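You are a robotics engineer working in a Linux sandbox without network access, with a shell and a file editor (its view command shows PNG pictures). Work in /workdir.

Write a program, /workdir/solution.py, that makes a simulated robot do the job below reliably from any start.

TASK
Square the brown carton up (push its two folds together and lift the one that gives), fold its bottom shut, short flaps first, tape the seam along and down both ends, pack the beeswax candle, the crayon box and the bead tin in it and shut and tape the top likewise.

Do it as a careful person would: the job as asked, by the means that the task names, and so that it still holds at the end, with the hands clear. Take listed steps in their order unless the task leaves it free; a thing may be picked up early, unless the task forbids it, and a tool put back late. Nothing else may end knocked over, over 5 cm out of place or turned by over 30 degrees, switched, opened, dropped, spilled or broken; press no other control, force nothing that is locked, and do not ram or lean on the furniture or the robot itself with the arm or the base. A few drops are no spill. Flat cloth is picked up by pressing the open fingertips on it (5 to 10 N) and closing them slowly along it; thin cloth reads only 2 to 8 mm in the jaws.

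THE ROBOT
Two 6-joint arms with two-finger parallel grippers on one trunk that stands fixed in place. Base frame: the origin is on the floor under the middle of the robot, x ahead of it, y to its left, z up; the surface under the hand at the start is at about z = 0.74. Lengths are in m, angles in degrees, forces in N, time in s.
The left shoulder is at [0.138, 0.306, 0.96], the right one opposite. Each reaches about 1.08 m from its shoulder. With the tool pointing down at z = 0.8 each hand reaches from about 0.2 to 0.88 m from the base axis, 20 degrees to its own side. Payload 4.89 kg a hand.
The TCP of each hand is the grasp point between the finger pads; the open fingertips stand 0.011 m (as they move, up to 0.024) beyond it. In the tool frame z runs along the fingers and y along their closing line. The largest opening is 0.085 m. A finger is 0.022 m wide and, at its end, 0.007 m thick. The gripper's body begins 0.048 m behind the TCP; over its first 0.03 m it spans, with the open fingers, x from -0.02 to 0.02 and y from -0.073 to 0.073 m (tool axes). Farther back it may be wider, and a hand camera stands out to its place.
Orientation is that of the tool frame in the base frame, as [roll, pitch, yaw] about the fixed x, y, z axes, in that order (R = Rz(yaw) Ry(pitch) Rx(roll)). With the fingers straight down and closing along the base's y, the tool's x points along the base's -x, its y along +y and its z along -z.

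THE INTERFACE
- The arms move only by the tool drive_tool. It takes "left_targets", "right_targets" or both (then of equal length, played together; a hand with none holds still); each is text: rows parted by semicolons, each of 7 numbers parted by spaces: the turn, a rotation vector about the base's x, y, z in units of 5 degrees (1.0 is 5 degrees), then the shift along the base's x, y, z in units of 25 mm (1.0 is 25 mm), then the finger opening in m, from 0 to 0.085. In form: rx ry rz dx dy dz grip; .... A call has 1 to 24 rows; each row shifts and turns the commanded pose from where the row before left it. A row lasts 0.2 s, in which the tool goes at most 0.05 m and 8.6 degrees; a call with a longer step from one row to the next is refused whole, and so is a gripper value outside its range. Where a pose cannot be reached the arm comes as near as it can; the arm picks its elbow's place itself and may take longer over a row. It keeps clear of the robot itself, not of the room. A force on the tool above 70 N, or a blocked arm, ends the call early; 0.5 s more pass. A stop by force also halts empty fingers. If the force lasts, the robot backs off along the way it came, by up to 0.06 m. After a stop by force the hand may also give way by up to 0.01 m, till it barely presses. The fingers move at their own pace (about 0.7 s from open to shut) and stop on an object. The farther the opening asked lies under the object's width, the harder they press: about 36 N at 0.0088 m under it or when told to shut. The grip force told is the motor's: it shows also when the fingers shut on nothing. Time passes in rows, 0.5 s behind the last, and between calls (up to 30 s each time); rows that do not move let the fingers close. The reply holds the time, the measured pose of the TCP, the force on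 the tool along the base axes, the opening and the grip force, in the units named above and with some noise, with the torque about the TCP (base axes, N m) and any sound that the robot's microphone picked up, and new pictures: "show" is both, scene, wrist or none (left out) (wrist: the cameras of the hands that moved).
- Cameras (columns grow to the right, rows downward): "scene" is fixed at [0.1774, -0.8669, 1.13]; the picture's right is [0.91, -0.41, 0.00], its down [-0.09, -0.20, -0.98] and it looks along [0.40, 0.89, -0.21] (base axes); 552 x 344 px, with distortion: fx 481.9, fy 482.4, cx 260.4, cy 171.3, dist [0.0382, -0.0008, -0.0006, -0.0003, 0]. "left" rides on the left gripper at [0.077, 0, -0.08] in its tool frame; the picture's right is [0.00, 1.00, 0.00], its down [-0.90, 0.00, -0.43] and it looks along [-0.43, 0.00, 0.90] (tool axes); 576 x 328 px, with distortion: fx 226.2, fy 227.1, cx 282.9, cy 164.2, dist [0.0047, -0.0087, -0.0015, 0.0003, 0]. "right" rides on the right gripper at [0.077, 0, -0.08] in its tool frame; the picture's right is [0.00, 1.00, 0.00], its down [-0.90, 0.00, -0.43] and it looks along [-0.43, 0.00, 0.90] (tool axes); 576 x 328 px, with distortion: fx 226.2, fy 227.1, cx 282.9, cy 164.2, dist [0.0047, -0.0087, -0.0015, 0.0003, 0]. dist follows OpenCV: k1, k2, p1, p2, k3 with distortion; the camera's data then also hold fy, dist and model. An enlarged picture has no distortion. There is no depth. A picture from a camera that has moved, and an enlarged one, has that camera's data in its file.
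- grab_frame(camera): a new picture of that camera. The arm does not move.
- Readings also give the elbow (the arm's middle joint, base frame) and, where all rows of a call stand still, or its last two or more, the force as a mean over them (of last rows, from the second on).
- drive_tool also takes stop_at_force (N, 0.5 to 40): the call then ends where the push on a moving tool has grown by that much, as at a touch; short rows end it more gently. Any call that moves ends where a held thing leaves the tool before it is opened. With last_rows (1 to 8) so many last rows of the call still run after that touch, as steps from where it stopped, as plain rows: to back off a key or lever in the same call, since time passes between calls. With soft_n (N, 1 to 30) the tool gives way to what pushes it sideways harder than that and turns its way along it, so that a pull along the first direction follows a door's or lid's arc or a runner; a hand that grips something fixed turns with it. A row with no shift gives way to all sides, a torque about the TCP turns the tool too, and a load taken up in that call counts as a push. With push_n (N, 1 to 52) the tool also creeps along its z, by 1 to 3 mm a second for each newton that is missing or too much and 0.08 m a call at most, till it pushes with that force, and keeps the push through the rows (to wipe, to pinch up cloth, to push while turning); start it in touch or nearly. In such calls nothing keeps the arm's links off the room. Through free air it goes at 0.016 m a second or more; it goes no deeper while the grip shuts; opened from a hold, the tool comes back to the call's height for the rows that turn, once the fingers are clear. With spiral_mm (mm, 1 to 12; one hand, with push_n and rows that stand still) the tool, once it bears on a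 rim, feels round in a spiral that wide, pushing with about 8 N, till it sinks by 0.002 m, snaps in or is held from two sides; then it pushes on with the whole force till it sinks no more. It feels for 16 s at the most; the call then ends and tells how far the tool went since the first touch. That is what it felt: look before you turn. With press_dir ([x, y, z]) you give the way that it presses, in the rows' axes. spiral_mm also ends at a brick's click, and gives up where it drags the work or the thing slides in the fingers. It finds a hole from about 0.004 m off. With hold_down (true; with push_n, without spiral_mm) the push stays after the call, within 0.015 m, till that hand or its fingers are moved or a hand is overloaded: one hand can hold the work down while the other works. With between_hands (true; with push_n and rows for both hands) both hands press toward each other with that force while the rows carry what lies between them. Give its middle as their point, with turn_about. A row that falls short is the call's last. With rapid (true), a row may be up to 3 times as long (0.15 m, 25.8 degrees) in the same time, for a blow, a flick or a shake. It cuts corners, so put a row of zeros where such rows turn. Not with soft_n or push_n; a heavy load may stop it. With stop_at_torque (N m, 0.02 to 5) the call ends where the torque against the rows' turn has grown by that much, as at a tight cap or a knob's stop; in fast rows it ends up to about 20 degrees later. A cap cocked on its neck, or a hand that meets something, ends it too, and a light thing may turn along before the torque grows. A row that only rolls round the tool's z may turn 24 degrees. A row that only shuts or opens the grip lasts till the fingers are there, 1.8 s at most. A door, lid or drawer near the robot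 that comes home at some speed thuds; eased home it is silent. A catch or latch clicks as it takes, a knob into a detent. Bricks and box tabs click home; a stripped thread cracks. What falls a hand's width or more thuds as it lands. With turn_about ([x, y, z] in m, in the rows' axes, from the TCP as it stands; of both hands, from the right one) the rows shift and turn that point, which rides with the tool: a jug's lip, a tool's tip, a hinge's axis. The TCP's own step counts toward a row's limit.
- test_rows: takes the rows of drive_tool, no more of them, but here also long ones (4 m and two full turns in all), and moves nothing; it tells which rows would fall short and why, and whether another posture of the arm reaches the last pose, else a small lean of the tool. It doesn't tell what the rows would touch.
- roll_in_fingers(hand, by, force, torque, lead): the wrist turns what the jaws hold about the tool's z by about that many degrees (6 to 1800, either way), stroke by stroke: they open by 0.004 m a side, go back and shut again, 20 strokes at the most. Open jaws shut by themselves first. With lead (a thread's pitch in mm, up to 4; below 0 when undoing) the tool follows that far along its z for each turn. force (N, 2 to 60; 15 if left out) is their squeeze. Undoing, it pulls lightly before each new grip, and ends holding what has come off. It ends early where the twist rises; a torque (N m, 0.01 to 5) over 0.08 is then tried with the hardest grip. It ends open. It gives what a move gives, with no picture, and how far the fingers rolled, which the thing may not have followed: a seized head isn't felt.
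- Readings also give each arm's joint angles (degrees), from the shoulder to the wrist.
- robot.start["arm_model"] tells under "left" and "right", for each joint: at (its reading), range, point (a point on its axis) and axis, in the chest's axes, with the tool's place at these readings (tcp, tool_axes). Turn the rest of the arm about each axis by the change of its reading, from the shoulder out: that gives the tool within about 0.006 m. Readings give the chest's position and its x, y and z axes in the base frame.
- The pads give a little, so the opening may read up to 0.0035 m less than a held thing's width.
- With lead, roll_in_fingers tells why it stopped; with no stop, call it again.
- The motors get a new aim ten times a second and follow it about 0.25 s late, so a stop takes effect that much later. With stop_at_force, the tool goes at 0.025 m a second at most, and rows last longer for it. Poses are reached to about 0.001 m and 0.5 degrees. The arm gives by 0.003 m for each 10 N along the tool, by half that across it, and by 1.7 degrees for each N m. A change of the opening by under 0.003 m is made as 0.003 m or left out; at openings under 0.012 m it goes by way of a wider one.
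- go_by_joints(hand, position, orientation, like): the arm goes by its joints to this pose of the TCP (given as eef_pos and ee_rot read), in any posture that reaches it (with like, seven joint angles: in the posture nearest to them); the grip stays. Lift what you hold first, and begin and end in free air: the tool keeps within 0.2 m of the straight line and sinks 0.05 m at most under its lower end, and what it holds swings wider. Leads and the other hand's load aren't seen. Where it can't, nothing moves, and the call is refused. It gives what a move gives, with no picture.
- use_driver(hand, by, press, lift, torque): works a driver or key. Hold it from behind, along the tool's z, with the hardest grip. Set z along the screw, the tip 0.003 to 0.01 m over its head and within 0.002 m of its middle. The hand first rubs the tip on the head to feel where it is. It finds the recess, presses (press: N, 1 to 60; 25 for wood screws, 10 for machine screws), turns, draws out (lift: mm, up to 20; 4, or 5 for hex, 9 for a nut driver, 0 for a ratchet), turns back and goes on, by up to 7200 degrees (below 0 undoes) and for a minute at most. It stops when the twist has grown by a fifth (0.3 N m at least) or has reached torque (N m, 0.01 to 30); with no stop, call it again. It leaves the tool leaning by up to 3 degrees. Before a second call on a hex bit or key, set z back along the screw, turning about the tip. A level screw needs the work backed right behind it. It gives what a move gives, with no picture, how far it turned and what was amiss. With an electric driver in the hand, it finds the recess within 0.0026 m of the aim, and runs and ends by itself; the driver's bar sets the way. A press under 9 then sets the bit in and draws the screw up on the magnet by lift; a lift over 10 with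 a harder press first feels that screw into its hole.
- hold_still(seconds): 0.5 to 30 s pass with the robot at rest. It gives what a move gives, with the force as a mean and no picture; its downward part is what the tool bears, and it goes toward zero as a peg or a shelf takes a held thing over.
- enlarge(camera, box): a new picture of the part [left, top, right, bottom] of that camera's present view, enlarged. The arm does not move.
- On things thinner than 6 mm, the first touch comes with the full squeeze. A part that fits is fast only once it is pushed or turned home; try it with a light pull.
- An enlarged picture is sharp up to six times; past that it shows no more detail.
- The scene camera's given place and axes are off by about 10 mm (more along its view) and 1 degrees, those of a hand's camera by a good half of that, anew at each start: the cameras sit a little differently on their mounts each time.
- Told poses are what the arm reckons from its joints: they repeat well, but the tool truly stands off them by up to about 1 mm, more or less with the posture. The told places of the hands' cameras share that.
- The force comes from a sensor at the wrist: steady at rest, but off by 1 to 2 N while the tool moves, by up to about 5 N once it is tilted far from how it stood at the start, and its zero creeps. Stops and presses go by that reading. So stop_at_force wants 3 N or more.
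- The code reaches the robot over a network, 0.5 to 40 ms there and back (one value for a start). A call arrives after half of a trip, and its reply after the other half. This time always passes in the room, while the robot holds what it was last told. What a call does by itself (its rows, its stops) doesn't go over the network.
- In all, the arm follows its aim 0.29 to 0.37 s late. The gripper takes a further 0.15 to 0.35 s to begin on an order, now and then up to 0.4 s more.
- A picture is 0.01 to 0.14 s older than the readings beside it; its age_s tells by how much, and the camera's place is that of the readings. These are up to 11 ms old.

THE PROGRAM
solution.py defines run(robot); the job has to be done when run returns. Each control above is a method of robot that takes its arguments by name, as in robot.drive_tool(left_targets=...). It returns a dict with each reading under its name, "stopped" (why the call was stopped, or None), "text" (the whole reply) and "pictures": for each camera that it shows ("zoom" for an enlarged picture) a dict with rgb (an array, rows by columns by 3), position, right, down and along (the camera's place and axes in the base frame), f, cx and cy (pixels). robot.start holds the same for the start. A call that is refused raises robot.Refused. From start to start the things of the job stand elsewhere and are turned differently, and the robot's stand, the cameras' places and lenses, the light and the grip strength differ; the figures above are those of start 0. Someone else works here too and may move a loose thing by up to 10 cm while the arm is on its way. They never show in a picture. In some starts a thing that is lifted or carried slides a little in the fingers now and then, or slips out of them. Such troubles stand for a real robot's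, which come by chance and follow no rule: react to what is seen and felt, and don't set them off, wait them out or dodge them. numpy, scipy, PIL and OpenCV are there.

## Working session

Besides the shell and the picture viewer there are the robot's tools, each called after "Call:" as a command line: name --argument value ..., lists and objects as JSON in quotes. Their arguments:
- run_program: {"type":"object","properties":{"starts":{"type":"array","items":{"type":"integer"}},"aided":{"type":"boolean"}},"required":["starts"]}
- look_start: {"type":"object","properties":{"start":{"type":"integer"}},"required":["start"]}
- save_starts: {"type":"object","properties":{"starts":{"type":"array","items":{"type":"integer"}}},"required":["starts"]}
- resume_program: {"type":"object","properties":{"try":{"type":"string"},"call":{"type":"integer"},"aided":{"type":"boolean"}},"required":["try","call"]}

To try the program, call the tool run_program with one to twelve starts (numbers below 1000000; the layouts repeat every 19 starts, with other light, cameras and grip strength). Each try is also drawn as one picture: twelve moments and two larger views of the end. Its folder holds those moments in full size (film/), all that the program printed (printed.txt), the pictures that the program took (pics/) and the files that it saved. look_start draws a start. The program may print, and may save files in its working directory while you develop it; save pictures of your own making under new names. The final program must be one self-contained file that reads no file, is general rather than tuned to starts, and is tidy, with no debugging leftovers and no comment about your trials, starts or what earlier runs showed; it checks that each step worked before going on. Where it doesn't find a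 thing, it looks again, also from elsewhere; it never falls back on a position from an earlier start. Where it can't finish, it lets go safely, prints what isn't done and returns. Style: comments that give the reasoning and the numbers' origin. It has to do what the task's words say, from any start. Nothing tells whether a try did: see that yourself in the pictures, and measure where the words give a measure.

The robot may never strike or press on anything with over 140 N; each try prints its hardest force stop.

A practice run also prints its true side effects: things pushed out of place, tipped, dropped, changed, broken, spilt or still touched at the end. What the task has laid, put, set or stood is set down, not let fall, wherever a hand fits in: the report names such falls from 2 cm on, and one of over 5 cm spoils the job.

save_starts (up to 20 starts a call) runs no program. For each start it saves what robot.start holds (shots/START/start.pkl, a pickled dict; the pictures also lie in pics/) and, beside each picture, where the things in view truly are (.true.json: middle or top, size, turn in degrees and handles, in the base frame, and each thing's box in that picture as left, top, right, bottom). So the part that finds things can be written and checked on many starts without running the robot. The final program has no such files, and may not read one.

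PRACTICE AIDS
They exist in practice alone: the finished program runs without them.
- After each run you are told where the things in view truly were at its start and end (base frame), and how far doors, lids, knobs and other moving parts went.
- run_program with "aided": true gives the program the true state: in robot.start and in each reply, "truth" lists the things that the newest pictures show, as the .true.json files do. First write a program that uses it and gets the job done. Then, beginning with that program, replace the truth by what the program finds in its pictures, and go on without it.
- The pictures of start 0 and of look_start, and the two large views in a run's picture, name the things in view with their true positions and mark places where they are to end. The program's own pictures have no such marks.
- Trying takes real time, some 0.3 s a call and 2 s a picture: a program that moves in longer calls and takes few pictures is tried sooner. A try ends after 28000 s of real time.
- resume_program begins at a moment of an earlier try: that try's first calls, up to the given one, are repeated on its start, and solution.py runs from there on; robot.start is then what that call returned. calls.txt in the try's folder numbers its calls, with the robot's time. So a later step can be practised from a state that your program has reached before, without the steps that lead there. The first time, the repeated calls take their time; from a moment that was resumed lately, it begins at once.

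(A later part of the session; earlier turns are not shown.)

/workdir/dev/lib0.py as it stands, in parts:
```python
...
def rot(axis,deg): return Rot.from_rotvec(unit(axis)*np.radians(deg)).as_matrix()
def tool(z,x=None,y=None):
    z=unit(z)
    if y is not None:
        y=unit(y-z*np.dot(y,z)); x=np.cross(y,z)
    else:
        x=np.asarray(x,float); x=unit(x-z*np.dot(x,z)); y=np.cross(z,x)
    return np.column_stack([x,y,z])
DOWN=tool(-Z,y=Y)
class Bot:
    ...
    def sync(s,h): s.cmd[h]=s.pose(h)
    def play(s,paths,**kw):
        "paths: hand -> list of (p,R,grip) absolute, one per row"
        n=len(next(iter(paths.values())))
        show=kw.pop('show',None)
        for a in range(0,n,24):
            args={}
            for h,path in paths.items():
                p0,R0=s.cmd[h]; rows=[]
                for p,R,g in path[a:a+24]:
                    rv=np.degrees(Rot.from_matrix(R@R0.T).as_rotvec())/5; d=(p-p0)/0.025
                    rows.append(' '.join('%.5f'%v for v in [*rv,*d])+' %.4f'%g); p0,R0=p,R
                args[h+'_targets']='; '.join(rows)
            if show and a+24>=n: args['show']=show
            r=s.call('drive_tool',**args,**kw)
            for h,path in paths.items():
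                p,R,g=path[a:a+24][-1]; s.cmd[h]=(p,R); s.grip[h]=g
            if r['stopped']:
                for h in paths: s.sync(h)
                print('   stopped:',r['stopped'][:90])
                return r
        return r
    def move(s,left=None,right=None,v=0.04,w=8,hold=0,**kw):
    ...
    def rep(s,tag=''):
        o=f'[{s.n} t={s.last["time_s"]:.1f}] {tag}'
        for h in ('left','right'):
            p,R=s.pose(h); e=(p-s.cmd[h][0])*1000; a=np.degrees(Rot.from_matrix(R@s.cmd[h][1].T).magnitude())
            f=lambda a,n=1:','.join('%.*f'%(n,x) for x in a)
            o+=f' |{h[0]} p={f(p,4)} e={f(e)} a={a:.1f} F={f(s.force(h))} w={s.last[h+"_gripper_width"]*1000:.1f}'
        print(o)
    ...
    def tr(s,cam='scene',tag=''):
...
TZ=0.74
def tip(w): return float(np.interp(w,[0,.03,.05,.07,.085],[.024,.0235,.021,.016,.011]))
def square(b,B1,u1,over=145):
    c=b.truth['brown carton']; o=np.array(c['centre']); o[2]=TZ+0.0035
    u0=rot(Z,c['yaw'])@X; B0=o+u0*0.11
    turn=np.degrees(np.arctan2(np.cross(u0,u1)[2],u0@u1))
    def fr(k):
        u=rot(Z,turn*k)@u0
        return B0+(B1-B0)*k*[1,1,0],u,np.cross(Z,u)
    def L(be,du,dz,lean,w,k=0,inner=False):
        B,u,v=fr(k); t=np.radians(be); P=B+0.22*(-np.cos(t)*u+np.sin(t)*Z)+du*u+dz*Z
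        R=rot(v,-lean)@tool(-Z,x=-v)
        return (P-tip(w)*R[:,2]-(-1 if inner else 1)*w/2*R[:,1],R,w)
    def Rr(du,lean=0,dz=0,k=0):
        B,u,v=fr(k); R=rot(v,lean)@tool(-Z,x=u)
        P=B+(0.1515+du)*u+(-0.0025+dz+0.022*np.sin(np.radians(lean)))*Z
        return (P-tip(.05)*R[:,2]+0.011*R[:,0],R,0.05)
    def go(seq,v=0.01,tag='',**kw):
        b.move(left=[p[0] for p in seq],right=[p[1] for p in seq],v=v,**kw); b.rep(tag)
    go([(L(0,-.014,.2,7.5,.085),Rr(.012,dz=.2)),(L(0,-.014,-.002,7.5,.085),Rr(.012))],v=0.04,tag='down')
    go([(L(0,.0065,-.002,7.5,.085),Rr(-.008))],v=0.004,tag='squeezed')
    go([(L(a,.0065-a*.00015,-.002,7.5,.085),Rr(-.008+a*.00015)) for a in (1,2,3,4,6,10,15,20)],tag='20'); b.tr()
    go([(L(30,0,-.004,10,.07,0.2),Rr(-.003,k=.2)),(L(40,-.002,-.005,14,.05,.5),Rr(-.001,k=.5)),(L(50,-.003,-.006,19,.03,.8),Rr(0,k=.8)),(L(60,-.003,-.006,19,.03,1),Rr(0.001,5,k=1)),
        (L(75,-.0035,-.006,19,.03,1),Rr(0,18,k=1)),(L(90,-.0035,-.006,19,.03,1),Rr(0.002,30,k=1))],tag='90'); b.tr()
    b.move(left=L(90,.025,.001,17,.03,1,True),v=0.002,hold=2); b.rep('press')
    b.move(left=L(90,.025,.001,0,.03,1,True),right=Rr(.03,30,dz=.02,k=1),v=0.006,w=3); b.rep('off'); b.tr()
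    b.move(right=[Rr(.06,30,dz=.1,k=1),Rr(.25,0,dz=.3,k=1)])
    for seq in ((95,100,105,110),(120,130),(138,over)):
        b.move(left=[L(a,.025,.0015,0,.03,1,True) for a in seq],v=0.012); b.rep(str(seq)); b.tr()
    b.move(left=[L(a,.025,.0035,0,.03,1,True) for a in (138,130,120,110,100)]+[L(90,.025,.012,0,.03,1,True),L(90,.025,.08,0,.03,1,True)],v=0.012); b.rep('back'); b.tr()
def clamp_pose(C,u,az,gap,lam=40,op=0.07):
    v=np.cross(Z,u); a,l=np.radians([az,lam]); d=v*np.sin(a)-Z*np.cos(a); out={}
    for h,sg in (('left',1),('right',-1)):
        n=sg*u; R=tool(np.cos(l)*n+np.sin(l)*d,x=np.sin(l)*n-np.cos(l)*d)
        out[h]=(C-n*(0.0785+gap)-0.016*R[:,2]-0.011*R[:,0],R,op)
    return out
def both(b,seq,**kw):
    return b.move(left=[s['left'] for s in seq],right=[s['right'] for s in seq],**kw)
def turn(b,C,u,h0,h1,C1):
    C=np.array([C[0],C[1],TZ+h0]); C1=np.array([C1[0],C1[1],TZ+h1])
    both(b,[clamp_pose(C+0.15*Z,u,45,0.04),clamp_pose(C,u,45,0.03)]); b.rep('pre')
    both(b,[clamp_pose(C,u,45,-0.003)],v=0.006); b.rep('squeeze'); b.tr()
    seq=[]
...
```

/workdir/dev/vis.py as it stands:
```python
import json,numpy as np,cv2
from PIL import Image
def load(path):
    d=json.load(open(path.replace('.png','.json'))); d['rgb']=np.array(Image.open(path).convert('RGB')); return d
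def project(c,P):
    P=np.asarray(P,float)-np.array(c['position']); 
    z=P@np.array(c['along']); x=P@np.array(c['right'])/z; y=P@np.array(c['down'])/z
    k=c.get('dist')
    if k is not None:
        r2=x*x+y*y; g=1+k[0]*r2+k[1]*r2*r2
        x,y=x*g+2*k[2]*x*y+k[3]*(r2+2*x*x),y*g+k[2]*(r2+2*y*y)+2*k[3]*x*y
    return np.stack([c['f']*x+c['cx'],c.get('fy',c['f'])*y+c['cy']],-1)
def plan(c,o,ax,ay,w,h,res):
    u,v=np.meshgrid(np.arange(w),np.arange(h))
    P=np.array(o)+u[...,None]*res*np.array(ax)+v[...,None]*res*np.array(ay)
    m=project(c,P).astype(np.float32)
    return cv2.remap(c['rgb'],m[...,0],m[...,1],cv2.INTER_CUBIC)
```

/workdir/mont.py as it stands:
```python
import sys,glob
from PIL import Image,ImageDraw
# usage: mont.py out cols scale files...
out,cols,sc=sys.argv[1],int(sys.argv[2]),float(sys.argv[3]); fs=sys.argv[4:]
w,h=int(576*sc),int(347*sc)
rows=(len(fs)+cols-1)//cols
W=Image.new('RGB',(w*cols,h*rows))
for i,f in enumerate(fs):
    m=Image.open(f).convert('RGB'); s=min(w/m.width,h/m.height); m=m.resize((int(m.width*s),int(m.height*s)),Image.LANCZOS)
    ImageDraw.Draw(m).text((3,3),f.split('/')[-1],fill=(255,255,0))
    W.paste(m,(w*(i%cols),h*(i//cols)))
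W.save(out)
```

View /workdir/m.png

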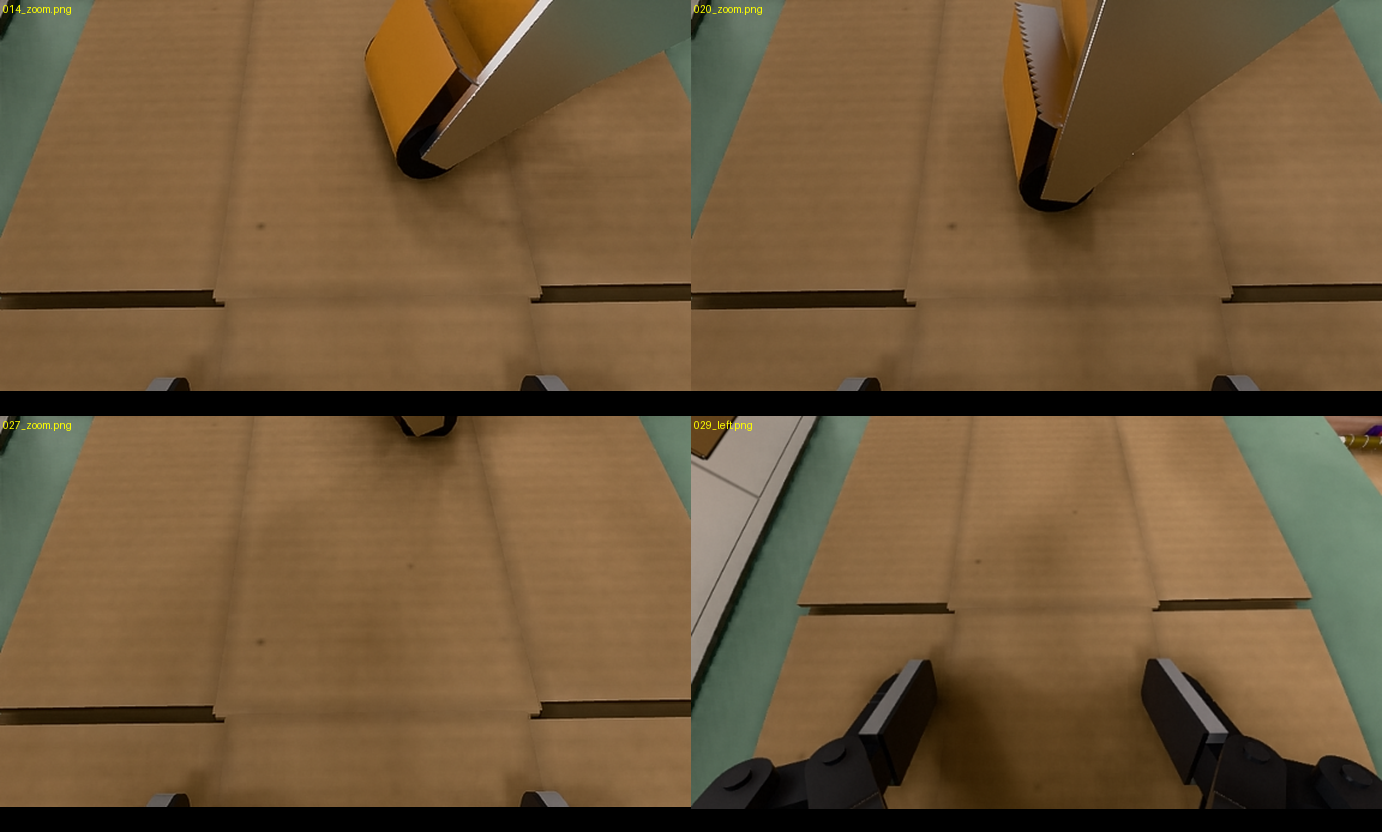

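```bash
cd /workdir
python3 - <<'E'
s=open('/workdir/dev/lib0.py').read()
s=s[:s.index('def square(')]
s=s.replace("""            if r['stopped']:
""","""            if 'out of reach' in r['text']:
                print('   SHORT:',[l for l in r['text'].split('\\n') if 'out of reach' in l])
                for h in paths:
                    if h+' hand out of reach' in r['text']: s.sync(h)
            if r['stopped']:
""")
s+='''
def square(b,B1,u1,over=145):
    c=b.truth['brown carton']; o=np.array(c['centre']); o[2]=TZ+0.0035
    u0=rot(Z,c['yaw'])@X; B0=o+u0*0.11; OP=0.05
    turn=np.degrees(np.arctan2(np.cross(u0,u1)[2],u0@u1))
    def at(be,ga,sq,k=0,lap=0.003,ll=0,lr=0,dz=0):
        u=rot(Z,turn*k)@u0; B=B0+(B1-B0)*k*[1,1,0]+dz*Z; out={}
        for h,sg,r,a,lean in (('left',-1,0.22,be,ll),('right',1,0.15,ga,lr)):
            a,l=np.radians([a,lean]); P=B+r*(sg*np.cos(a)*u+np.sin(a)*Z)
            R=tool(-np.cos(l)*Z-sg*np.sin(l)*u,x=sg*u)
            p=P+(0.0123-sq)*R[:,0]+(lap-tip(OP))*R[:,2]
            low=(p+tip(OP)*R[:,2]+0.011*R[:,0])[2]
            p[2]+=max(0,TZ+0.0005-low)
            out[h]=(p,R,OP)
        return out
    def go(seq,v=0.01,tag='',**kw): both(b,seq,v=v,**kw); b.rep(tag)
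    go([at(0,0,-.012,dz=.2),at(0,0,-.012)],v=0.04,tag='down')
    go([at(0,0,.0085)],v=0.004,tag='squeezed')
    go([at(a,0,s) for a,s in ((1,.0085),(2,.0085),(3,.0085),(4,.008),(6,.008),(10,.007),(15,.006),(20,.005))],tag='20')
    go([at(25,5,.004),at(27,15,.003,.1,.005),at(32,32,.002,.5,.008),at(38,38,.002,.9,.01),at(45,45,.002,1,.01)],v=0.012,tag='90'); b.tr()
    h=over/2
    go([at(55,55,.002,1,.01,4,2),at(64,64,.002,1,.01,8,6),at(h,h,.002,1,.01,13,11)],tag='over'); b.tr()
    go([at(60,60,.002,1,.01,6,6),at(50,48,.002,1,.01,0,6)],tag='back'); b.tr()
    go([at(60,36,.002,1,.01,0,10),at(70,24,.002,1,.01,0,18),at(80,12,.002,1,.01,0,26),at(86,5,.001,1,.01,0,30),at(90,0,0,1,.01,0,32)],tag='laid'); b.tr()
    go([at(90,0,-.02,1,.0,0,32),at(90,0,-.05,1,-.05,0,32)],tag='off'); b.tr()
def clamp_pose(C,u,az,gap,lam=40,op=0.07):
    v=np.cross(Z,u); a,l=np.radians([az,lam]); d=v*np.sin(a)-Z*np.cos(a); out={}
    for h,sg in (('left',1),('right',-1)):
        n=sg*u; R=tool(np.cos(l)*n+np.sin(l)*d,x=np.sin(l)*n-np.cos(l)*d)
        out[h]=(C-n*(0.0785+gap)-0.016*R[:,2]-0.011*R[:,0],R,op)
    return out
def both(b,seq,**kw):
    return b.move(left=[s['left'] for s in seq],right=[s['right'] for s in seq],**kw)
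def turn(b,C,u,h0,h1,C1):
    C=np.array([C[0],C[1],TZ+h0]); C1=np.array([C1[0],C1[1],TZ+h1])
    both(b,[clamp_pose(C+0.1*Z,u,45,0.05),clamp_pose(C,u,45,0.03)]); b.rep('pre')
    both(b,[clamp_pose(C,u,45,-0.003)],v=0.006); b.rep('squeeze'); b.tr()
    seq=[]
    for a in np.arange(0,91,7.5):
        k=a/90; t=np.radians(a); P=C+(C1-C)*k; P[2]=TZ+h0*np.cos(t)+h1*np.sin(t)+0.012
        seq.append(clamp_pose(P,u,45-a,-0.003))
    both(b,seq,v=0.015); b.rep('turned'); b.tr()
    both(b,[clamp_pose(C1,u,-45,-0.003)],v=0.004); b.rep('down')
    both(b,[clamp_pose(C1,u,-45,0.03)],v=0.006); b.tr()
    both(b,[clamp_pose(C1+0.15*Z,u,-45,0.05)])
def parts(b):
    for k,t in b.truth.items():
        if 'carton' in k: print(k[13:],t.get('centre'),t.get('pivot'))
'''
open('/workdir/dev/lib1.py','w').write(s)
E
cat > dev/e8.py <<'E'
def run(robot):
    b=Bot(robot); u=-Y
    square(b,np.array([0.645,0.135,0]),u)
    c=np.array(b.truth['brown carton']['centre'])
    turn(b,c+u*0.077,u,0.1135,0.126,[0.645,0.06])
    b.move(left=([0.6,0.3,1.08],DOWN),right=([0.6,-0.15,1.08],DOWN)); b.tr(); parts(b)
E
cat dev/lib1.py dev/e8.py > solution.py
```

```text
(no output)
```

Call:
run_program --starts '[14]' --aided true

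```text
start 14: the program ran to its end; ended at 45 s after 24 calls; force stops 0; side effects: none; picture: runs/014_start14/film.png
truly, at the start (base frame, m): brown carton middle [0.712, 0.116, 0.742], turned -90.0 degrees; beeswax candle middle [0.802, 0.424, 0.765], turned 101.0 degrees; brown carton inside top [0.667, 0.115, 0.818], turned -90.0 degrees; crayon box middle [0.716, 0.407, 0.763], turned 101.0 degrees; bead tin middle [0.63, 0.39, 0.763], turned 101.0 degrees; brown carton back bottom flap middle [0.624, -0.035, 0.751], turned to 0.0 degrees (shut 90.0, open 0.0); brown carton right bottom flap middle [0.628, -0.07, 0.744], turned to -0.0 degrees (shut 90.0, open 0.0); brown carton back wall middle [0.713, -0.034, 0.751], turned to 178.0 degrees (shut 90.0, open 0.0); brown carton front bottom flap middle [0.623, 0.115, 0.742], turned to 0.0 degrees (shut 90.0, open 0.0); brown carton left bottom flap middle [0.627, 0.15, 0.748], turned to 0.0 degrees (shut 90.0, open 0.0); red project board middle [0.716, 0.407, 0.744], turned 101.0 degrees; brown carton left wall middle [0.712, 0.151, 0.748], turned to 2.0 degrees (shut 90.0, open 0.0); brown carton back top flap middle [0.802, -0.034, 0.751], turned to 0.0 degrees (shut 90.0, open 0.0); blue tape gun middle [0.669, -0.248, 0.769], turned -11.0 degrees; brown carton front top flap middle [0.801, 0.116, 0.742], turned to 0.0 degrees (shut 90.0, open 0.0); brown carton left top flap middle [0.797, 0.151, 0.748], turned to 0.0 degrees (shut 90.0, open 0.0)
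truly, at the end (base frame, m): brown carton middle [0.646, 0.137, 0.866], turned 180.0 degrees; beeswax candle middle [0.802, 0.424, 0.765], turned 101.0 degrees; brown carton inside top [0.646, 0.061, 0.911], turned 180.0 degrees; crayon box middle [0.716, 0.407, 0.763], turned 101.0 degrees; bead tin middle [0.63, 0.39, 0.763], turned 101.0 degrees; brown carton back bottom flap middle [0.644, -0.016, 0.955], turned to 0.0 degrees (shut 90.0, open 0.0); brown carton front bottom flap middle [0.646, 0.137, 0.955], turned to 0.0 degrees (shut 90.0, open 0.0); brown carton back wall middle [0.644, -0.016, 0.866], turned to 90.8 degrees (shut 90.0, open 0.0); brown carton right bottom flap middle [0.533, 0.061, 0.951], turned to 0.1 degrees (shut 90.0, open 0.0); brown carton left bottom flap middle [0.757, 0.06, 0.951], turned to 0.0 degrees (shut 90.0, open 0.0); brown carton right wall middle [0.533, 0.061, 0.866], turned to 89.2 degrees (shut 90.0, open 0.0); brown carton back top flap middle [0.644, -0.016, 0.778], turned to 0.1 degrees (shut 90.0, open 0.0); brown carton left wall middle [0.757, 0.06, 0.866], turned to 89.2 degrees (shut 90.0, open 0.0); blue tape gun middle [0.669, -0.248, 0.769], turned -11.0 degrees; brown carton front top flap middle [0.646, 0.137, 0.778], turned to -0.0 degrees (shut 90.0, open 0.0); brown carton right top flap middle [0.533, 0.061, 0.782], turned to 0.0 degrees (shut 90.0, open 0.0)
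truly, parts that move: brown carton back bottom flap turns from 90 (shut) to 0 (open) degrees: 0 at the start, 0 to 0 on the way, 0 at the end; brown carton right bottom flap turns from 90 (shut) to 0 (open) degrees: -0 at the start, -0 to 0.1 on the way, 0.1 at the end; brown carton back wall turns from 90 (shut) to 0 (open) degrees: 178 at the start, 44.9 to 178 on the way, 90.8 at the end; brown carton front bottom flap turns from 90 (shut) to 0 (open) degrees: 0 at the start, 0 to 0 on the way, 0 at the end; brown carton left bottom flap turns from 90 (shut) to 0 (open) degrees: 0 at the start, 0 to 0 on the way, 0 at the end; brown carton left wall turns from 90 (shut) to 0 (open) degrees: 2 at the start, 2 to 135.1 on the way, 89.2 at the end; brown carton back top flap turns from 90 (shut) to 0 (open) degrees: 0 at the start, -0.1 to 0.1 on the way, 0.1 at the end; brown carton front top flap turns from 90 (shut) to 0 (open) degrees: 0 at the start, 0 to 0.1 on the way, -0 at the end
 wall=79 front B=0 front T=0 left B=0 left T=0 left wall=101 right B=0 right T=-0 c=[0.646, 0.13, 0.853] yaw=-90.0 tilt=88
   stopped: stopped in row 5 (left hand): the held thing left the tool; the commanded pose is now the 
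[12 t=25.2] off |l p=0.6451,0.1735,0.9957 e=0.0,0.0,0.0 a=0.0 F=-0.1,-0.1,-0.1 w=49.7 |r p=0.6461,-0.0642,0.7660 e=0.0,0.0,0.0 a=0.0 F=1.6,-1.3,0.9 w=50.4
 back B=0 back T=0 back wall=102 front B=0 front T=0 left B=0 left T=0 left wall=78 right B=0 right T=-0 c=[0.646, 0.147, 0.851] yaw=-90.0 tilt=79
[14 t=30.7] pre |l p=0.6447,0.1971,0.8562 e=0.0,-0.7,1.4 a=0.1 F=0.0,-1.2,-1.3 w=70.7 |r p=0.6437,-0.0567,0.8555 e=-1.0,1.1,0.7 a=0.4 F=2.0,-2.2,1.5 w=70.3
[15 t=33.5] squeeze |l p=0.6453,0.1675,0.8555 e=0.6,2.7,0.7 a=0.5 F=0.6,9.0,-1.4 w=71.7 |r p=0.6436,-0.0276,0.8554 e=-1.1,-2.8,0.6 a=0.4 F=1.6,-13.2,2.0 w=71.7
 back B=0 back T=0 back wall=92 front B=0 front T=0 left B=0 left T=0 left wall=88 right T=0 c=[0.649, 0.147, 0.855] yaw=-91.0 tilt=89
[17 t=37.2] turned |l p=0.6476,0.1584,0.8807 e=1.3,3.6,1.4 a=0.6 F=1.1,10.5,-3.2 w=71.1 |r p=0.6457,-0.0366,0.8797 e=-0.6,-1.8,0.4 a=0.3 F=2.3,-11.1,3.6 w=71.1
 back B=0 back T=0 back wall=91 front B=0 front T=0 left B=0 left T=0 left wall=89 right B=0 right T=0 right wall=89 c=[0.647, 0.138, 0.876] yaw=180.0 tilt=90
[19 t=38.4] down |l p=0.6479,0.1580,0.8699 e=1.6,3.2,2.6 a=0.2 F=3.2,8.7,1.7 w=72.1 |r p=0.6462,-0.0364,0.8695 e=-0.1,-1.6,2.2 a=0.3 F=3.4,-9.1,7.3 w=72.1
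   stopped: stopped in row 3 (left hand): the held thing left the tool; the commanded pose is now the 
 back B=0 back T=0 back wall=91 front B=0 front T=-0 left B=0 left T=0 left wall=89 right B=0 right T=0 right wall=89 c=[0.646, 0.137, 0.866] yaw=180.0 tilt=90
 back B=0 back T=0 back wall=91 front B=0 front T=-0 left B=0 left wall=89 right B=0 right T=0 right wall=89 c=[0.646, 0.137, 0.866] yaw=180.0 tilt=90
 [0.646, 0.137, 0.866] None
inside None None
back bottom flap [0.644, -0.016, 0.955] [0.644, -0.016, 0.917]
front bottom flap [0.646, 0.137, 0.955] [0.646, 0.137, 0.917]
back wall [0.644, -0.016, 0.866] [0.534, -0.014, 0.866]
right bottom flap [0.533, 0.061, 0.951] [0.533, 0.061, 0.913]
left bottom flap [0.757, 0.06, 0.951] [0.757, 0.06, 0.913]
right wall [0.533, 0.061, 0.866] [0.536, 0.136, 0.866]
back top flap [0.644, -0.016, 0.778] [0.644, -0.016, 0.816]
left wall [0.757, 0.06, 0.866] [0.754, -0.015, 0.866]
front top flap [0.646, 0.137, 0.778] [0.646, 0.137, 0.816]
right top flap [0.533, 0.061, 0.782] [0.533, 0.061, 0.82]
```

```bash
cd /workdir; cut -c1-220 runs/014_start14/printed.txt | head -16; python3 mont.py m.png 3 0.9 $(ls runs/014_start14/pics/*scene.png | tail -n +2); tail -3 runs/014_start14/calls.txt
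```

```text
[1 t=4.0] down |l p=0.7118,0.2499,0.7623 e=-0.2,-0.4,0.8 a=0.2 F=-0.3,-0.3,0.7 w=50.4 |r p=0.7127,-0.1685,0.7623 e=0.7,-0.2,0.8 a=0.2 F=0.0,-1.0,0.3 w=50.4
[2 t=5.9] squeezed |l p=0.7124,0.2369,0.7622 e=0.4,7.1,0.7 a=1.0 F=-0.4,20.0,1.5 w=50.4 |r p=0.7132,-0.1546,0.7623 e=1.2,-6.8,0.8 a=0.8 F=-0.4,-19.7,2.4 w=50.4
[3 t=8.7] 20 |l p=0.7120,0.2247,0.8375 e=0.0,4.7,0.8 a=0.8 F=0.3,12.6,2.0 w=50.4 |r p=0.7131,-0.1551,0.7618 e=1.1,-3.8,0.3 a=0.4 F=-0.1,-12.0,1.0 w=50.4
[4 t=13.6] 90 |l p=0.6456,0.3019,0.9115 e=0.6,1.0,1.4 a=0.5 F=0.8,3.5,1.1 w=50.8 |r p=0.6465,0.0163,0.8630 e=1.5,-2.3,2.4 a=0.4 F=0.6,-7.5,3.9 w=51.4
 back B=0 back T=0 back wall=87 front B=0 front T=0 left B=0 left T=0 left wall=93 right B=0 right T=-0 right wall=93 c=[0.648, 0.21, 0.817] yaw=-88.0 tilt=43
[6 t=17.2] over |l p=0.6480,0.2274,0.9736 e=3.0,13.7,11.9 a=1.6 F=0.7,41.4,21.2 w=54.9 |r p=0.6471,0.0630,0.8829 e=2.1,-14.7,-12.5 a=1.7 F=0.0,-42.2,-22.6 w=50.8
 back B=0 back T=0 back wall=45 front B=0 front T=0 left B=0 left T=0 left wall=135 right B=0 c=[0.648, 0.182, 0.852] yaw=-92.0 tilt=74
[8 t=19.7] back |l p=0.6456,0.2873,0.9254 e=0.6,0.6,2.4 a=0.3 F=-0.5,3.3,3.3 w=50.0 |r p=0.6461,0.0231,0.8652 e=1.1,-0.1,0.4 a=0.2 F=0.5,-1.4,0.8 w=50.4
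 back B=0 back T=0 back wall=79 front B=0 front T=0 left B=0 left T=0 left wall=101 right B=0 right T=-0 right wall=101 c=[0.646, 0.202, 0.823] yaw=-90.0 tilt=48
[10 t=23.8] laid |l p=0.6455,0.1465,0.9828 e=0.5,-0.8,8.3 a=0.3 F=-0.5,2.0,14.7 w=50.8 |r p=0.6459,-0.0310,0.7650 e=0.9,0.3,0.9 a=0.3 F=1.6,-1.9,0.8 w=50.4
 back B=0 back T=0 back wall=79 front B=0 front T=0 left B=0 left T=0 left wall=101 right B=0 right T=-0 c=[0.646, 0.13, 0.853] yaw=-90.0 tilt=88
   stopped: stopped in row 5 (left hand): the held thing left the tool; the commanded pose is now the 
[12 t=25.2] off |l p=0.6451,0.1735,0.9957 e=0.0,0.0,0.0 a=0.0 F=-0.1,-0.1,-0.1 w=49.7 |r p=0.6461,-0.0642,0.7660 e=0.0,0.0,0.0 a=0.0 F=1.6,-1.3,0.9 w=50.4
 back B=0 back T=0 back wall=102 front B=0 front T=0 left B=0 left T=0 left wall=78 right B=0 right T=-0 c=[0.646, 0.147, 0.851] yaw=-90.0 tilt=79
[14 t=30.7] pre |l p=0.6447,0.1971,0.8562 e=0.0,-0.7,1.4 a=0.1 F=0.0,-1.2,-1.3 w=70.7 |r p=0.6437,-0.0567,0.8555 e=-1.0,1.1,0.7 a=0.4 F=2.0,-2.2,1.5 w=70.3
[15 t=33.5] squeeze |l p=0.6453,0.1675,0.8555 e=0.6,2.7,0.7 a=0.5 F=0.6,9.0,-1.4 w=71.7 |r p=0.6436,-0.0276,0.8554 e=-1.1,-2.8,0.6 a=0.4 F=1.6,-13.2,2.0 w=71.7
22 40.9 s drive_tool
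23 44.8 s drive_tool
24 44.8 s grab_frame
```

View /workdir/m.png

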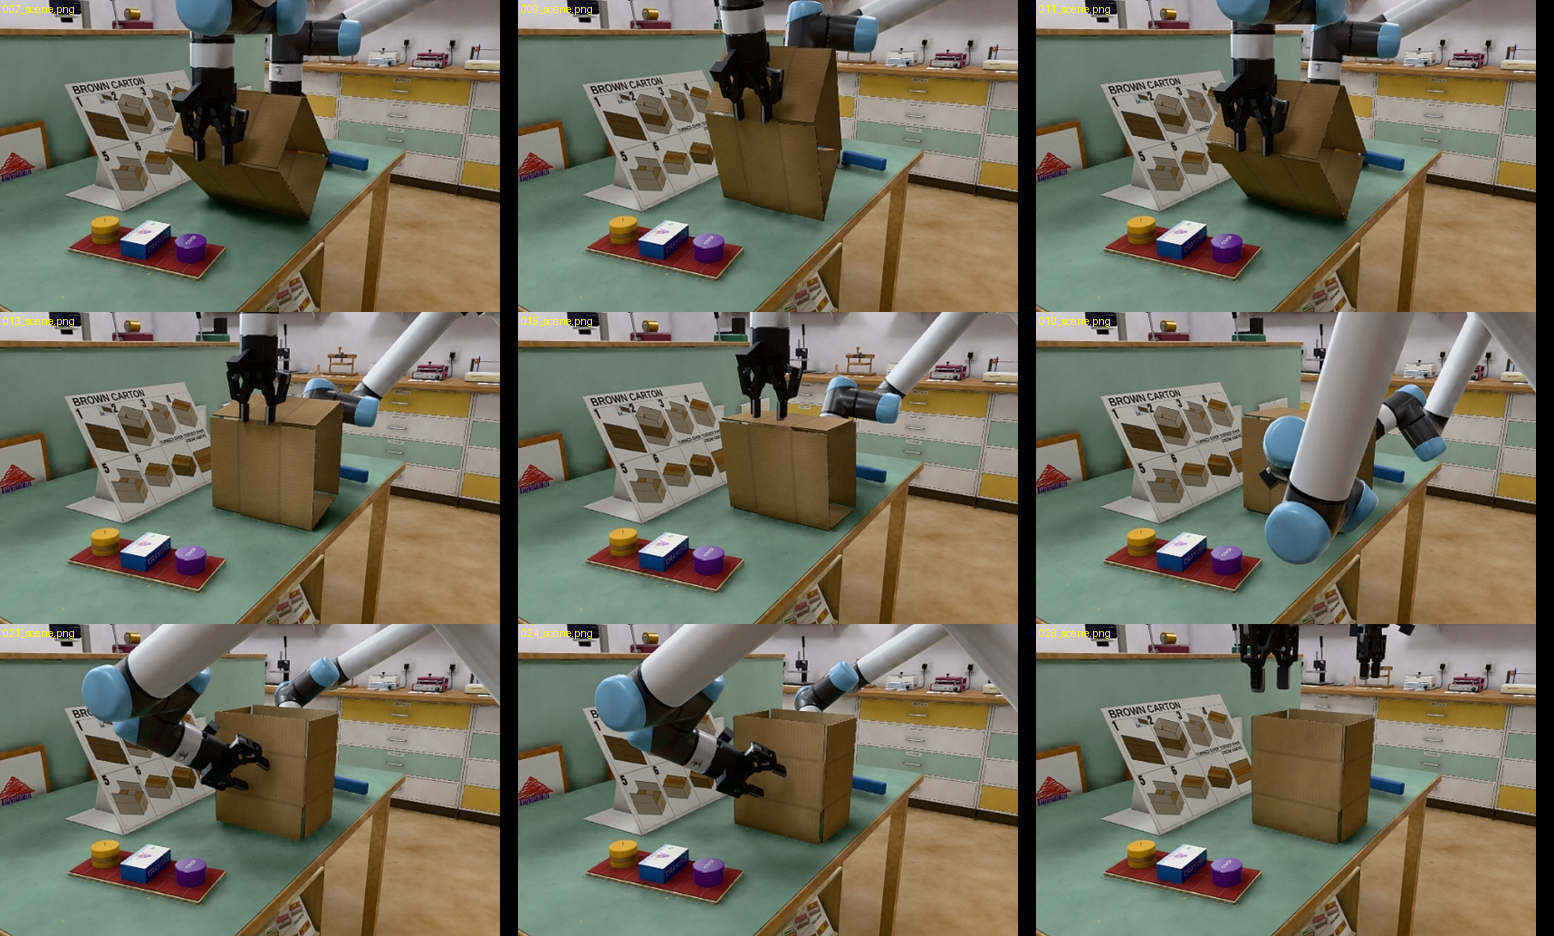

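```bash
cd /workdir
cat > dev/e9.py <<'E'
def shortpose(C,a,hz,sg,phi,r=0.055,off=0):
    t=np.radians(phi); i=-sg*a; n=-np.cos(t)*i+np.sin(t)*Z
    P=C+sg*0.1117*a+hz*Z+r*(np.sin(t)*i+np.cos(t)*Z)+n*(0.0015+off+0.011*abs(np.cos(t)))
    return (P+0.024*Z,tool(-Z,x=-a),0.0)
def longpose(C,a,hz,sg,phi,r=0.045,off=0,lean=30,op=0.06):
    l=np.cross(Z,a); t=np.radians(phi); i=-sg*l; n=-np.cos(t)*i+np.sin(t)*Z; k=np.radians(lean)
    R=tool(np.sin(k)*i-np.cos(k)*Z,x=-i)
    P=C+sg*0.0767*l+hz*Z+r*(np.sin(t)*i+np.cos(t)*Z)+n*(0.0015+off+0.011*abs(n@R[:,0]))
    return (P-tip(op)*R[:,2],R,op)
def run(robot):
    b=Bot(robot); a=X; l=Y; C=np.array([0.645,0.0605,0]); hl=0.917; hs=0.913
    def pinch(phi,r,w):
        t=np.radians(phi); d=np.sin(t)*l+np.cos(t)*Z
        return (C+0.0767*l+hl*Z+r*d,tool(-d,x=-a),w)
    b.move(left=[pinch(0,0.14,0.04),pinch(0,0.06,0.04)],right=shortpose(C,a,hs+0.1,-1,0,off=0.02)); b.rep('at')
    b.move(left=pinch(0,0.06,0.0),hold=1); b.rep('pinch')
    b.move(left=[pinch(10,0.059,0),pinch(22,0.059,0)],hold=2); b.rep('lean'); b.tr()
    def fold(sg,ph):
        b.move(right=[shortpose(C,a,hs,sg,p) for p in ph],v=0.015,hold=2); b.rep(str(ph[-1])); print('   ',b.last['right_mean force'])
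    b.move(right=shortpose(C,a,hs,-1,0,off=0.01),hold=3); print(b.last['right_mean force'])
    fold(-1,[0,15,30,45,60]); fold(-1,[75,90]); b.tr()
    b.move(right=[shortpose(C,a,hs,-1,p,off=0.003) for p in (75,60,45,30,15)]); b.tr()
    fold(-1,[30,60,75,90,105,120,130]); b.tr()
    b.move(right=[shortpose(C,a,hs,-1,p,off=0.003) for p in (110,90)]+[shortpose(C,a,hs+0.12,-1,90)]); b.tr()
    b.move(right=[shortpose(C,a,hs+0.07,1,0,off=0.02),shortpose(C,a,hs,1,0,off=0.02)])
    fold(1,[0,15,30,45,60,75,90,105,120,135]); b.tr()
    b.move(right=[shortpose(C,a,hs,1,p,off=0.003) for p in (110,90)]+[shortpose(C,a,hs+0.12,1,90)]); b.tr()
    b.move(left=[pinch(10,0.06,0),pinch(0,0.06,0)],right=longpose(C,a,hl+0.1,-1,0,off=0.03)); b.move(left=pinch(0,0.06,0.04),hold=2)
    b.move(left=[pinch(0,0.12,0.04),longpose(C,a,hl+0.08,1,0,off=0.03)]); b.tr()
    def lf(ph,off=0,v=0.012):
        b.move(left=[longpose(C,a,hl,1,p,off=off) for p in ph],right=[longpose(C,a,hl,-1,p,off=off) for p in ph],v=v,hold=2); b.rep('long %d'%ph[-1])
    lf([0],0.02,0.04); lf([0,15,30,45,60]); b.tr(); lf([75,90]); b.tr(); lf([75,60,45,30,15],0.003); b.tr()
    b.move(left=([0.6,0.3,1.08],DOWN),right=([0.6,-0.15,1.08],DOWN)); b.tr(); parts(b)
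E
cat dev/lib1.py dev/e9.py > solution.py
```

```text
(no output)
```

Call:
resume_program --try "014_start14" --call 24 --aided true

```text
start 14: the program crashed; ended at 71 s after 16 calls; force stops 1, the hardest at 90 N; side effects: parcel left bottom is still touched; parcel front bottom is still touched; picture: runs/015_start14/film.png
truly, at the start (base frame, m): brown carton middle [0.712, 0.116, 0.742], turned -90.0 degrees; beeswax candle middle [0.802, 0.424, 0.765], turned 101.0 degrees; brown carton inside top [0.667, 0.115, 0.818], turned -90.0 degrees; crayon box middle [0.716, 0.407, 0.763], turned 101.0 degrees; bead tin middle [0.63, 0.39, 0.763], turned 101.0 degrees; brown carton back bottom flap middle [0.624, -0.035, 0.751], turned to 0.0 degrees (shut 90.0, open 0.0); brown carton right bottom flap middle [0.628, -0.07, 0.744], turned to -0.0 degrees (shut 90.0, open 0.0); brown carton back wall middle [0.713, -0.034, 0.751], turned to 178.0 degrees (shut 90.0, open 0.0); brown carton front bottom flap middle [0.623, 0.115, 0.742], turned to 0.0 degrees (shut 90.0, open 0.0); brown carton left bottom flap middle [0.627, 0.15, 0.748], turned to 0.0 degrees (shut 90.0, open 0.0); red project board middle [0.716, 0.407, 0.744], turned 101.0 degrees; brown carton left wall middle [0.712, 0.151, 0.748], turned to 2.0 degrees (shut 90.0, open 0.0); brown carton back top flap middle [0.802, -0.034, 0.751], turned to 0.0 degrees (shut 90.0, open 0.0); blue tape gun middle [0.669, -0.248, 0.769], turned -11.0 degrees; brown carton front top flap middle [0.801, 0.116, 0.742], turned to 0.0 degrees (shut 90.0, open 0.0); brown carton left top flap middle [0.797, 0.151, 0.748], turned to 0.0 degrees (shut 90.0, open 0.0)
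truly, at the end (base frame, m): brown carton middle [0.645, 0.134, 0.862], turned 179.0 degrees; beeswax candle middle [0.802, 0.424, 0.765], turned 101.0 degrees; brown carton inside top [0.644, 0.061, 0.913], turned 179.0 degrees; crayon box middle [0.716, 0.407, 0.763], turned 101.0 degrees; bead tin middle [0.63, 0.39, 0.763], turned 101.0 degrees; brown carton front bottom flap middle [0.646, 0.151, 0.949], turned to -15.6 degrees (shut 90.0, open 0.0); brown carton left bottom flap middle [0.702, 0.083, 0.951], turned to 10.0 degrees (shut 90.0, open 0.0); brown carton left wall middle [0.707, 0.072, 0.867], turned to 49.6 degrees (shut 90.0, open 0.0); brown carton back bottom flap middle [0.546, 0.024, 0.96], turned to -1.7 degrees (shut 90.0, open 0.0); brown carton right bottom flap middle [0.487, 0.084, 0.952], turned to 5.7 degrees (shut 90.0, open 0.0); brown carton left top flap middle [0.711, 0.062, 0.783], turned to -7.6 degrees (shut 90.0, open 0.0); brown carton back wall middle [0.546, 0.018, 0.872], turned to 130.4 degrees (shut 90.0, open 0.0); brown carton front top flap middle [0.645, 0.117, 0.776], turned to 15.5 degrees (shut 90.0, open 0.0); brown carton right wall middle [0.484, 0.08, 0.867], turned to 49.6 degrees (shut 90.0, open 0.0); brown carton back top flap middle [0.546, 0.011, 0.783], turned to -0.8 degrees (shut 90.0, open 0.0); brown carton right top flap middle [0.483, 0.074, 0.782], turned to -1.4 degrees (shut 90.0, open 0.0)
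truly, parts that move: brown carton back bottom flap turns from 90 (shut) to 0 (open) degrees: 0 at the start, -1.7 to 0 on the way, -1.7 at the end; brown carton right bottom flap turns from 90 (shut) to 0 (open) degrees: -0 at the start, -0 to 19.7 on the way, 5.7 at the end; brown carton back wall turns from 90 (shut) to 0 (open) degrees: 178 at the start, 44.9 to 178 on the way, 130.4 at the end; brown carton front bottom flap turns from 90 (shut) to 0 (open) degrees: 0 at the start, -17.4 to 0.1 on the way, -15.6 at the end; brown carton left bottom flap turns from 90 (shut) to 0 (open) degrees: 0 at the start, 0 to 10 on the way, 10 at the end; brown carton left wall turns from 90 (shut) to 0 (open) degrees: 2 at the start, 2 to 135.1 on the way, 49.6 at the end; brown carton back top flap turns from 90 (shut) to 0 (open) degrees: 0 at the start, -0.8 to 0.2 on the way, -0.8 at the end; brown carton front top flap turns from 90 (shut) to 0 (open) degrees: 0 at the start, -0.8 to 20.3 on the way, 15.5 at the end
ck wall=95 front B=-4 front T=-1 left B=0 left T=0 left wall=85 right B=0 right T=0 right wall=85 c=[0.646, 0.123, 0.868] yaw=-180.0 tilt=73
[0.49, -1.01, 1.6]
[6 t=55.4] 60 |l p=0.6448,0.1591,0.9701 e=-0.2,-0.2,-1.6 a=0.9 F=2.5,-1.9,-0.5 w=3.5 |r p=0.5780,0.0608,0.9746 e=0.6,0.3,4.0 a=0.6 F=-1.6,-0.1,9.4 w=0.0
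    [-1.48, -0.02, 9.78]
[7 t=57.2] 90 |l p=0.6444,0.1598,0.9679 e=-0.6,0.5,-3.8 a=1.4 F=4.8,0.1,-4.8 w=3.8 |r p=0.5877,0.0629,0.9640 e=-0.6,2.4,25.5 a=1.4 F=-9.8,-2.3,50.8 w=0.0
    [-9.79, -2.34, 50.54]
 back B=0 back T=-0 back wall=51 front B=-17 front T=20 left B=0 left T=0 left wall=129 right B=12 right T=-11 right wall=129 c=[0.647, 0.138, 0.862] yaw=-179.0 tilt=88
 back B=0 back T=0 back wall=83 front B=-7 front T=7 left B=0 left T=0 left wall=97 right B=2 right T=-1 right wall=97 c=[0.646, 0.125, 0.867] yaw=-180.0 tilt=75
[11 t=62.4] 130 |l p=0.6456,0.1617,0.9691 e=0.6,2.4,-2.6 a=0.4 F=6.0,5.3,-2.4 w=3.5 |r p=0.5815,0.0598,0.9137 e=0.6,-0.7,5.5 a=2.2 F=-4.7,-7.7,12.6 w=0.0
    [-4.81, -7.8, 12.81]
 back B=0 back T=-0 back wall=45 front B=-13 front T=9 left B=-0 left T=0 left wall=135 right B=20 right T=-4 right wall=135 c=[0.647, 0.132, 0.864] yaw=180.0 tilt=82
 back B=0 back T=-0 back wall=91 front B=-6 front T=6 left B=-0 left T=0 left wall=89 right B=7 right T=-1 right wall=89 c=[0.645, 0.124, 0.867] yaw=180.0 tilt=75
   SHORT: ['right hand out of reach, approached as far as the arm can: row 6 (row 6: joint 3 at its end (1 is at the shoulder); short by 0.024 m and 0.0 degrees)']
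   stopped: stopped in row 20 (right hand): the force on the tool passed its limit at 90 N (the readin
[16 t=70.6] 135 |l p=0.6442,0.1587,0.9685 e=-0.8,-0.6,-3.2 a=1.3 F=-1.7,-0.4,2.6 w=3.5 |r p=0.7052,0.0624,0.9672 e=0.0,0.0,0.0 a=0.0 F=2.7,-0.8,9.3 w=0.0
Traceback (most recent call last):
  File "solution.py", line 177, in run
    fold(1,[0,15,30,45,60,75,90,105,120,135]); b.tr()
    ~~~~^^^^^^^^^^^^^^^^^^^^^^^^^^^^^^^^^^^^^
  File "solution.py", line 170, in fold
    b.move(right=[shortpose(C,a,hs,sg,p) for p in ph],v=0.015,hold=2); b.rep(str(ph[-1])); print('   ',b.last['right_mean force'])
                                                                                                       ~~~~~~^^^^^^^^^^^^^^^^^^^^
KeyError: 'right_mean force'
```

```bash
cd /workdir; cut -c1-220 runs/015_start14/printed.txt | head -5; python3 mont.py m.png 3 0.9 $(ls runs/015_start14/pics/*scene.png | tail -n 5)
```

```text
[1 t=47.1] at |l p=0.6445,0.1371,0.9764 e=-0.5,-0.1,-0.6 a=0.1 F=-0.3,0.3,0.6 w=39.5 |r p=0.5009,0.0611,1.0919 e=0.1,0.6,-0.1 a=0.4 F=0.0,-1.3,0.3 w=0.0
[2 t=48.9] pinch |l p=0.6446,0.1372,0.9763 e=-0.4,0.0,-0.7 a=0.1 F=-0.1,0.6,0.4 w=3.5 |r p=0.5009,0.0610,1.0919 e=0.1,0.5,-0.1 a=0.4 F=-0.1,-1.5,0.0 w=0.0
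[3 t=50.7] lean |l p=0.6445,0.1600,0.9713 e=-0.5,0.7,-0.4 a=0.2 F=-0.2,-0.9,-0.4 w=3.5 |r p=0.5009,0.0612,1.0918 e=0.1,0.7,-0.2 a=0.4 F=0.4,-0.9,-0.2 w=0.0
 back B=0 back T=0 back wall=95 front B=-4 front T=-1 left B=0 left T=0 left wall=85 right B=0 right T=0 right wall=85 c=[0.646, 0.123, 0.868] yaw=-180.0 tilt=73
[0.49, -1.01, 1.6]
```

View /workdir/m.png

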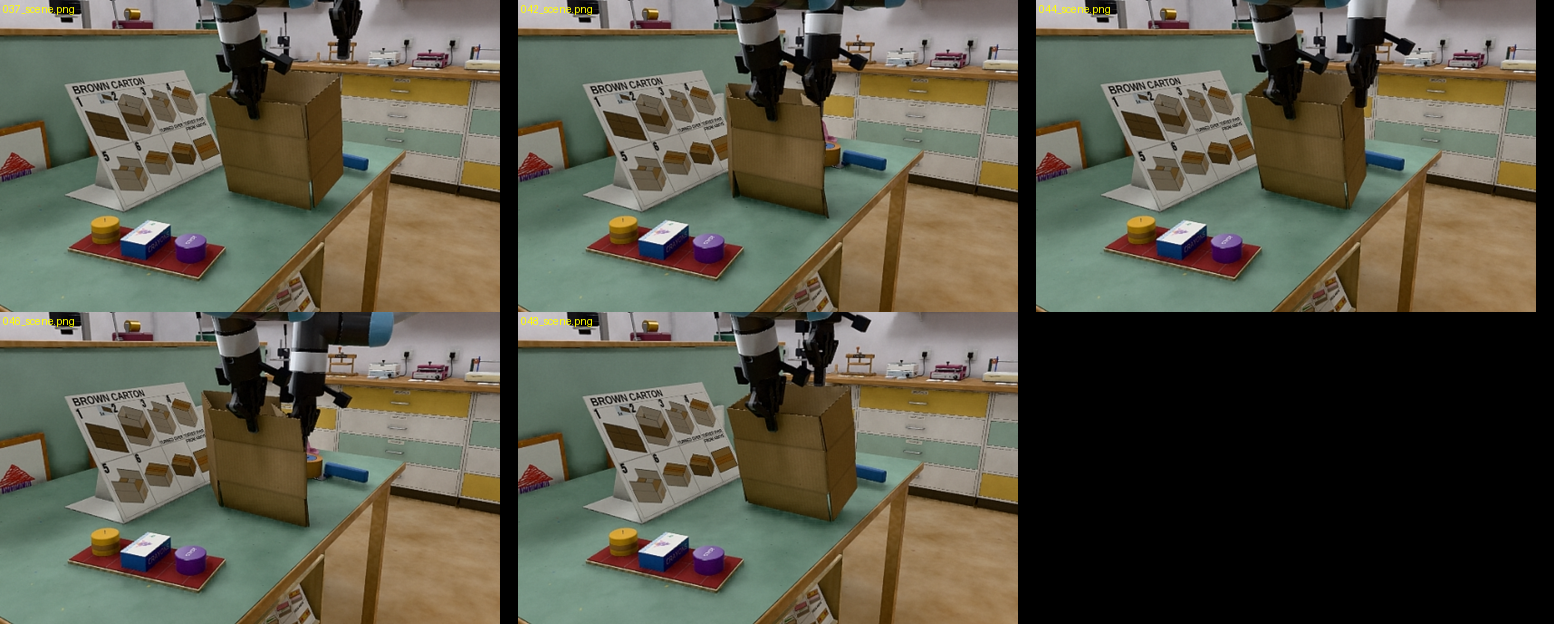

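```bash
cd /workdir
cat > dev/plans.py <<'E'
import sys; sys.path.insert(0,'dev')
from vis import *
import pickle
out=[]
for s in map(int,sys.argv[1:]):
    W=np.zeros((400,560,3),np.uint8)
    o=np.array([1.2,0.8,0.74]); res=0.003
    for cam in ('scene','left','right'):
        c=load(f'shots/{s}/pics/000_{cam}.png')
        u,v=np.meshgrid(np.arange(560),np.arange(400)); P=o+u[...,None]*res*np.array([0,-1,0])+v[...,None]*res*np.array([-1,0,0])
        m=project(c,P); h,w=c['rgb'].shape[:2]
        ok=(m[...,0]>=0)&(m[...,0]<w-1)&(m[...,1]>=0)&(m[...,1]<(h-1 if cam=='scene' else 215))&(((P-c['position'])@np.array(c['along']))>0.1)
        I=cv2.remap(c['rgb'],m[...,0].astype('f4'),m[...,1].astype('f4'),cv2.INTER_LINEAR); W[ok]=I[ok]
    for x in np.arange(0.2,1.21,0.2): cv2.line(W,(0,int((1.2-x)/res)),(560,int((1.2-x)/res)),(255,255,255),1); cv2.putText(W,'%.1f'%x,(0,int((1.2-x)/res)),0,.4,(255,255,0))
    for y in np.arange(-0.8,0.81,0.2): cv2.line(W,(int((.8-y)/res),0),(int((.8-y)/res),400),(255,255,255),1); cv2.putText(W,'%.1f'%y,(int((.8-y)/res),395),0,.4,(255,255,0))
    cv2.putText(W,str(s),(30,20),0,.7,(255,255,0),2)
    out.append(W)
while len(out)%3: out.append(out[0]*0)
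Image.fromarray(np.vstack([np.hstack(out[i:i+3]) for i in range(0,len(out),3)])).save('m.png')
E
python3 dev/plans.py 8 13 14 9 4 12 6 18 3
```

```text
(no output)
```

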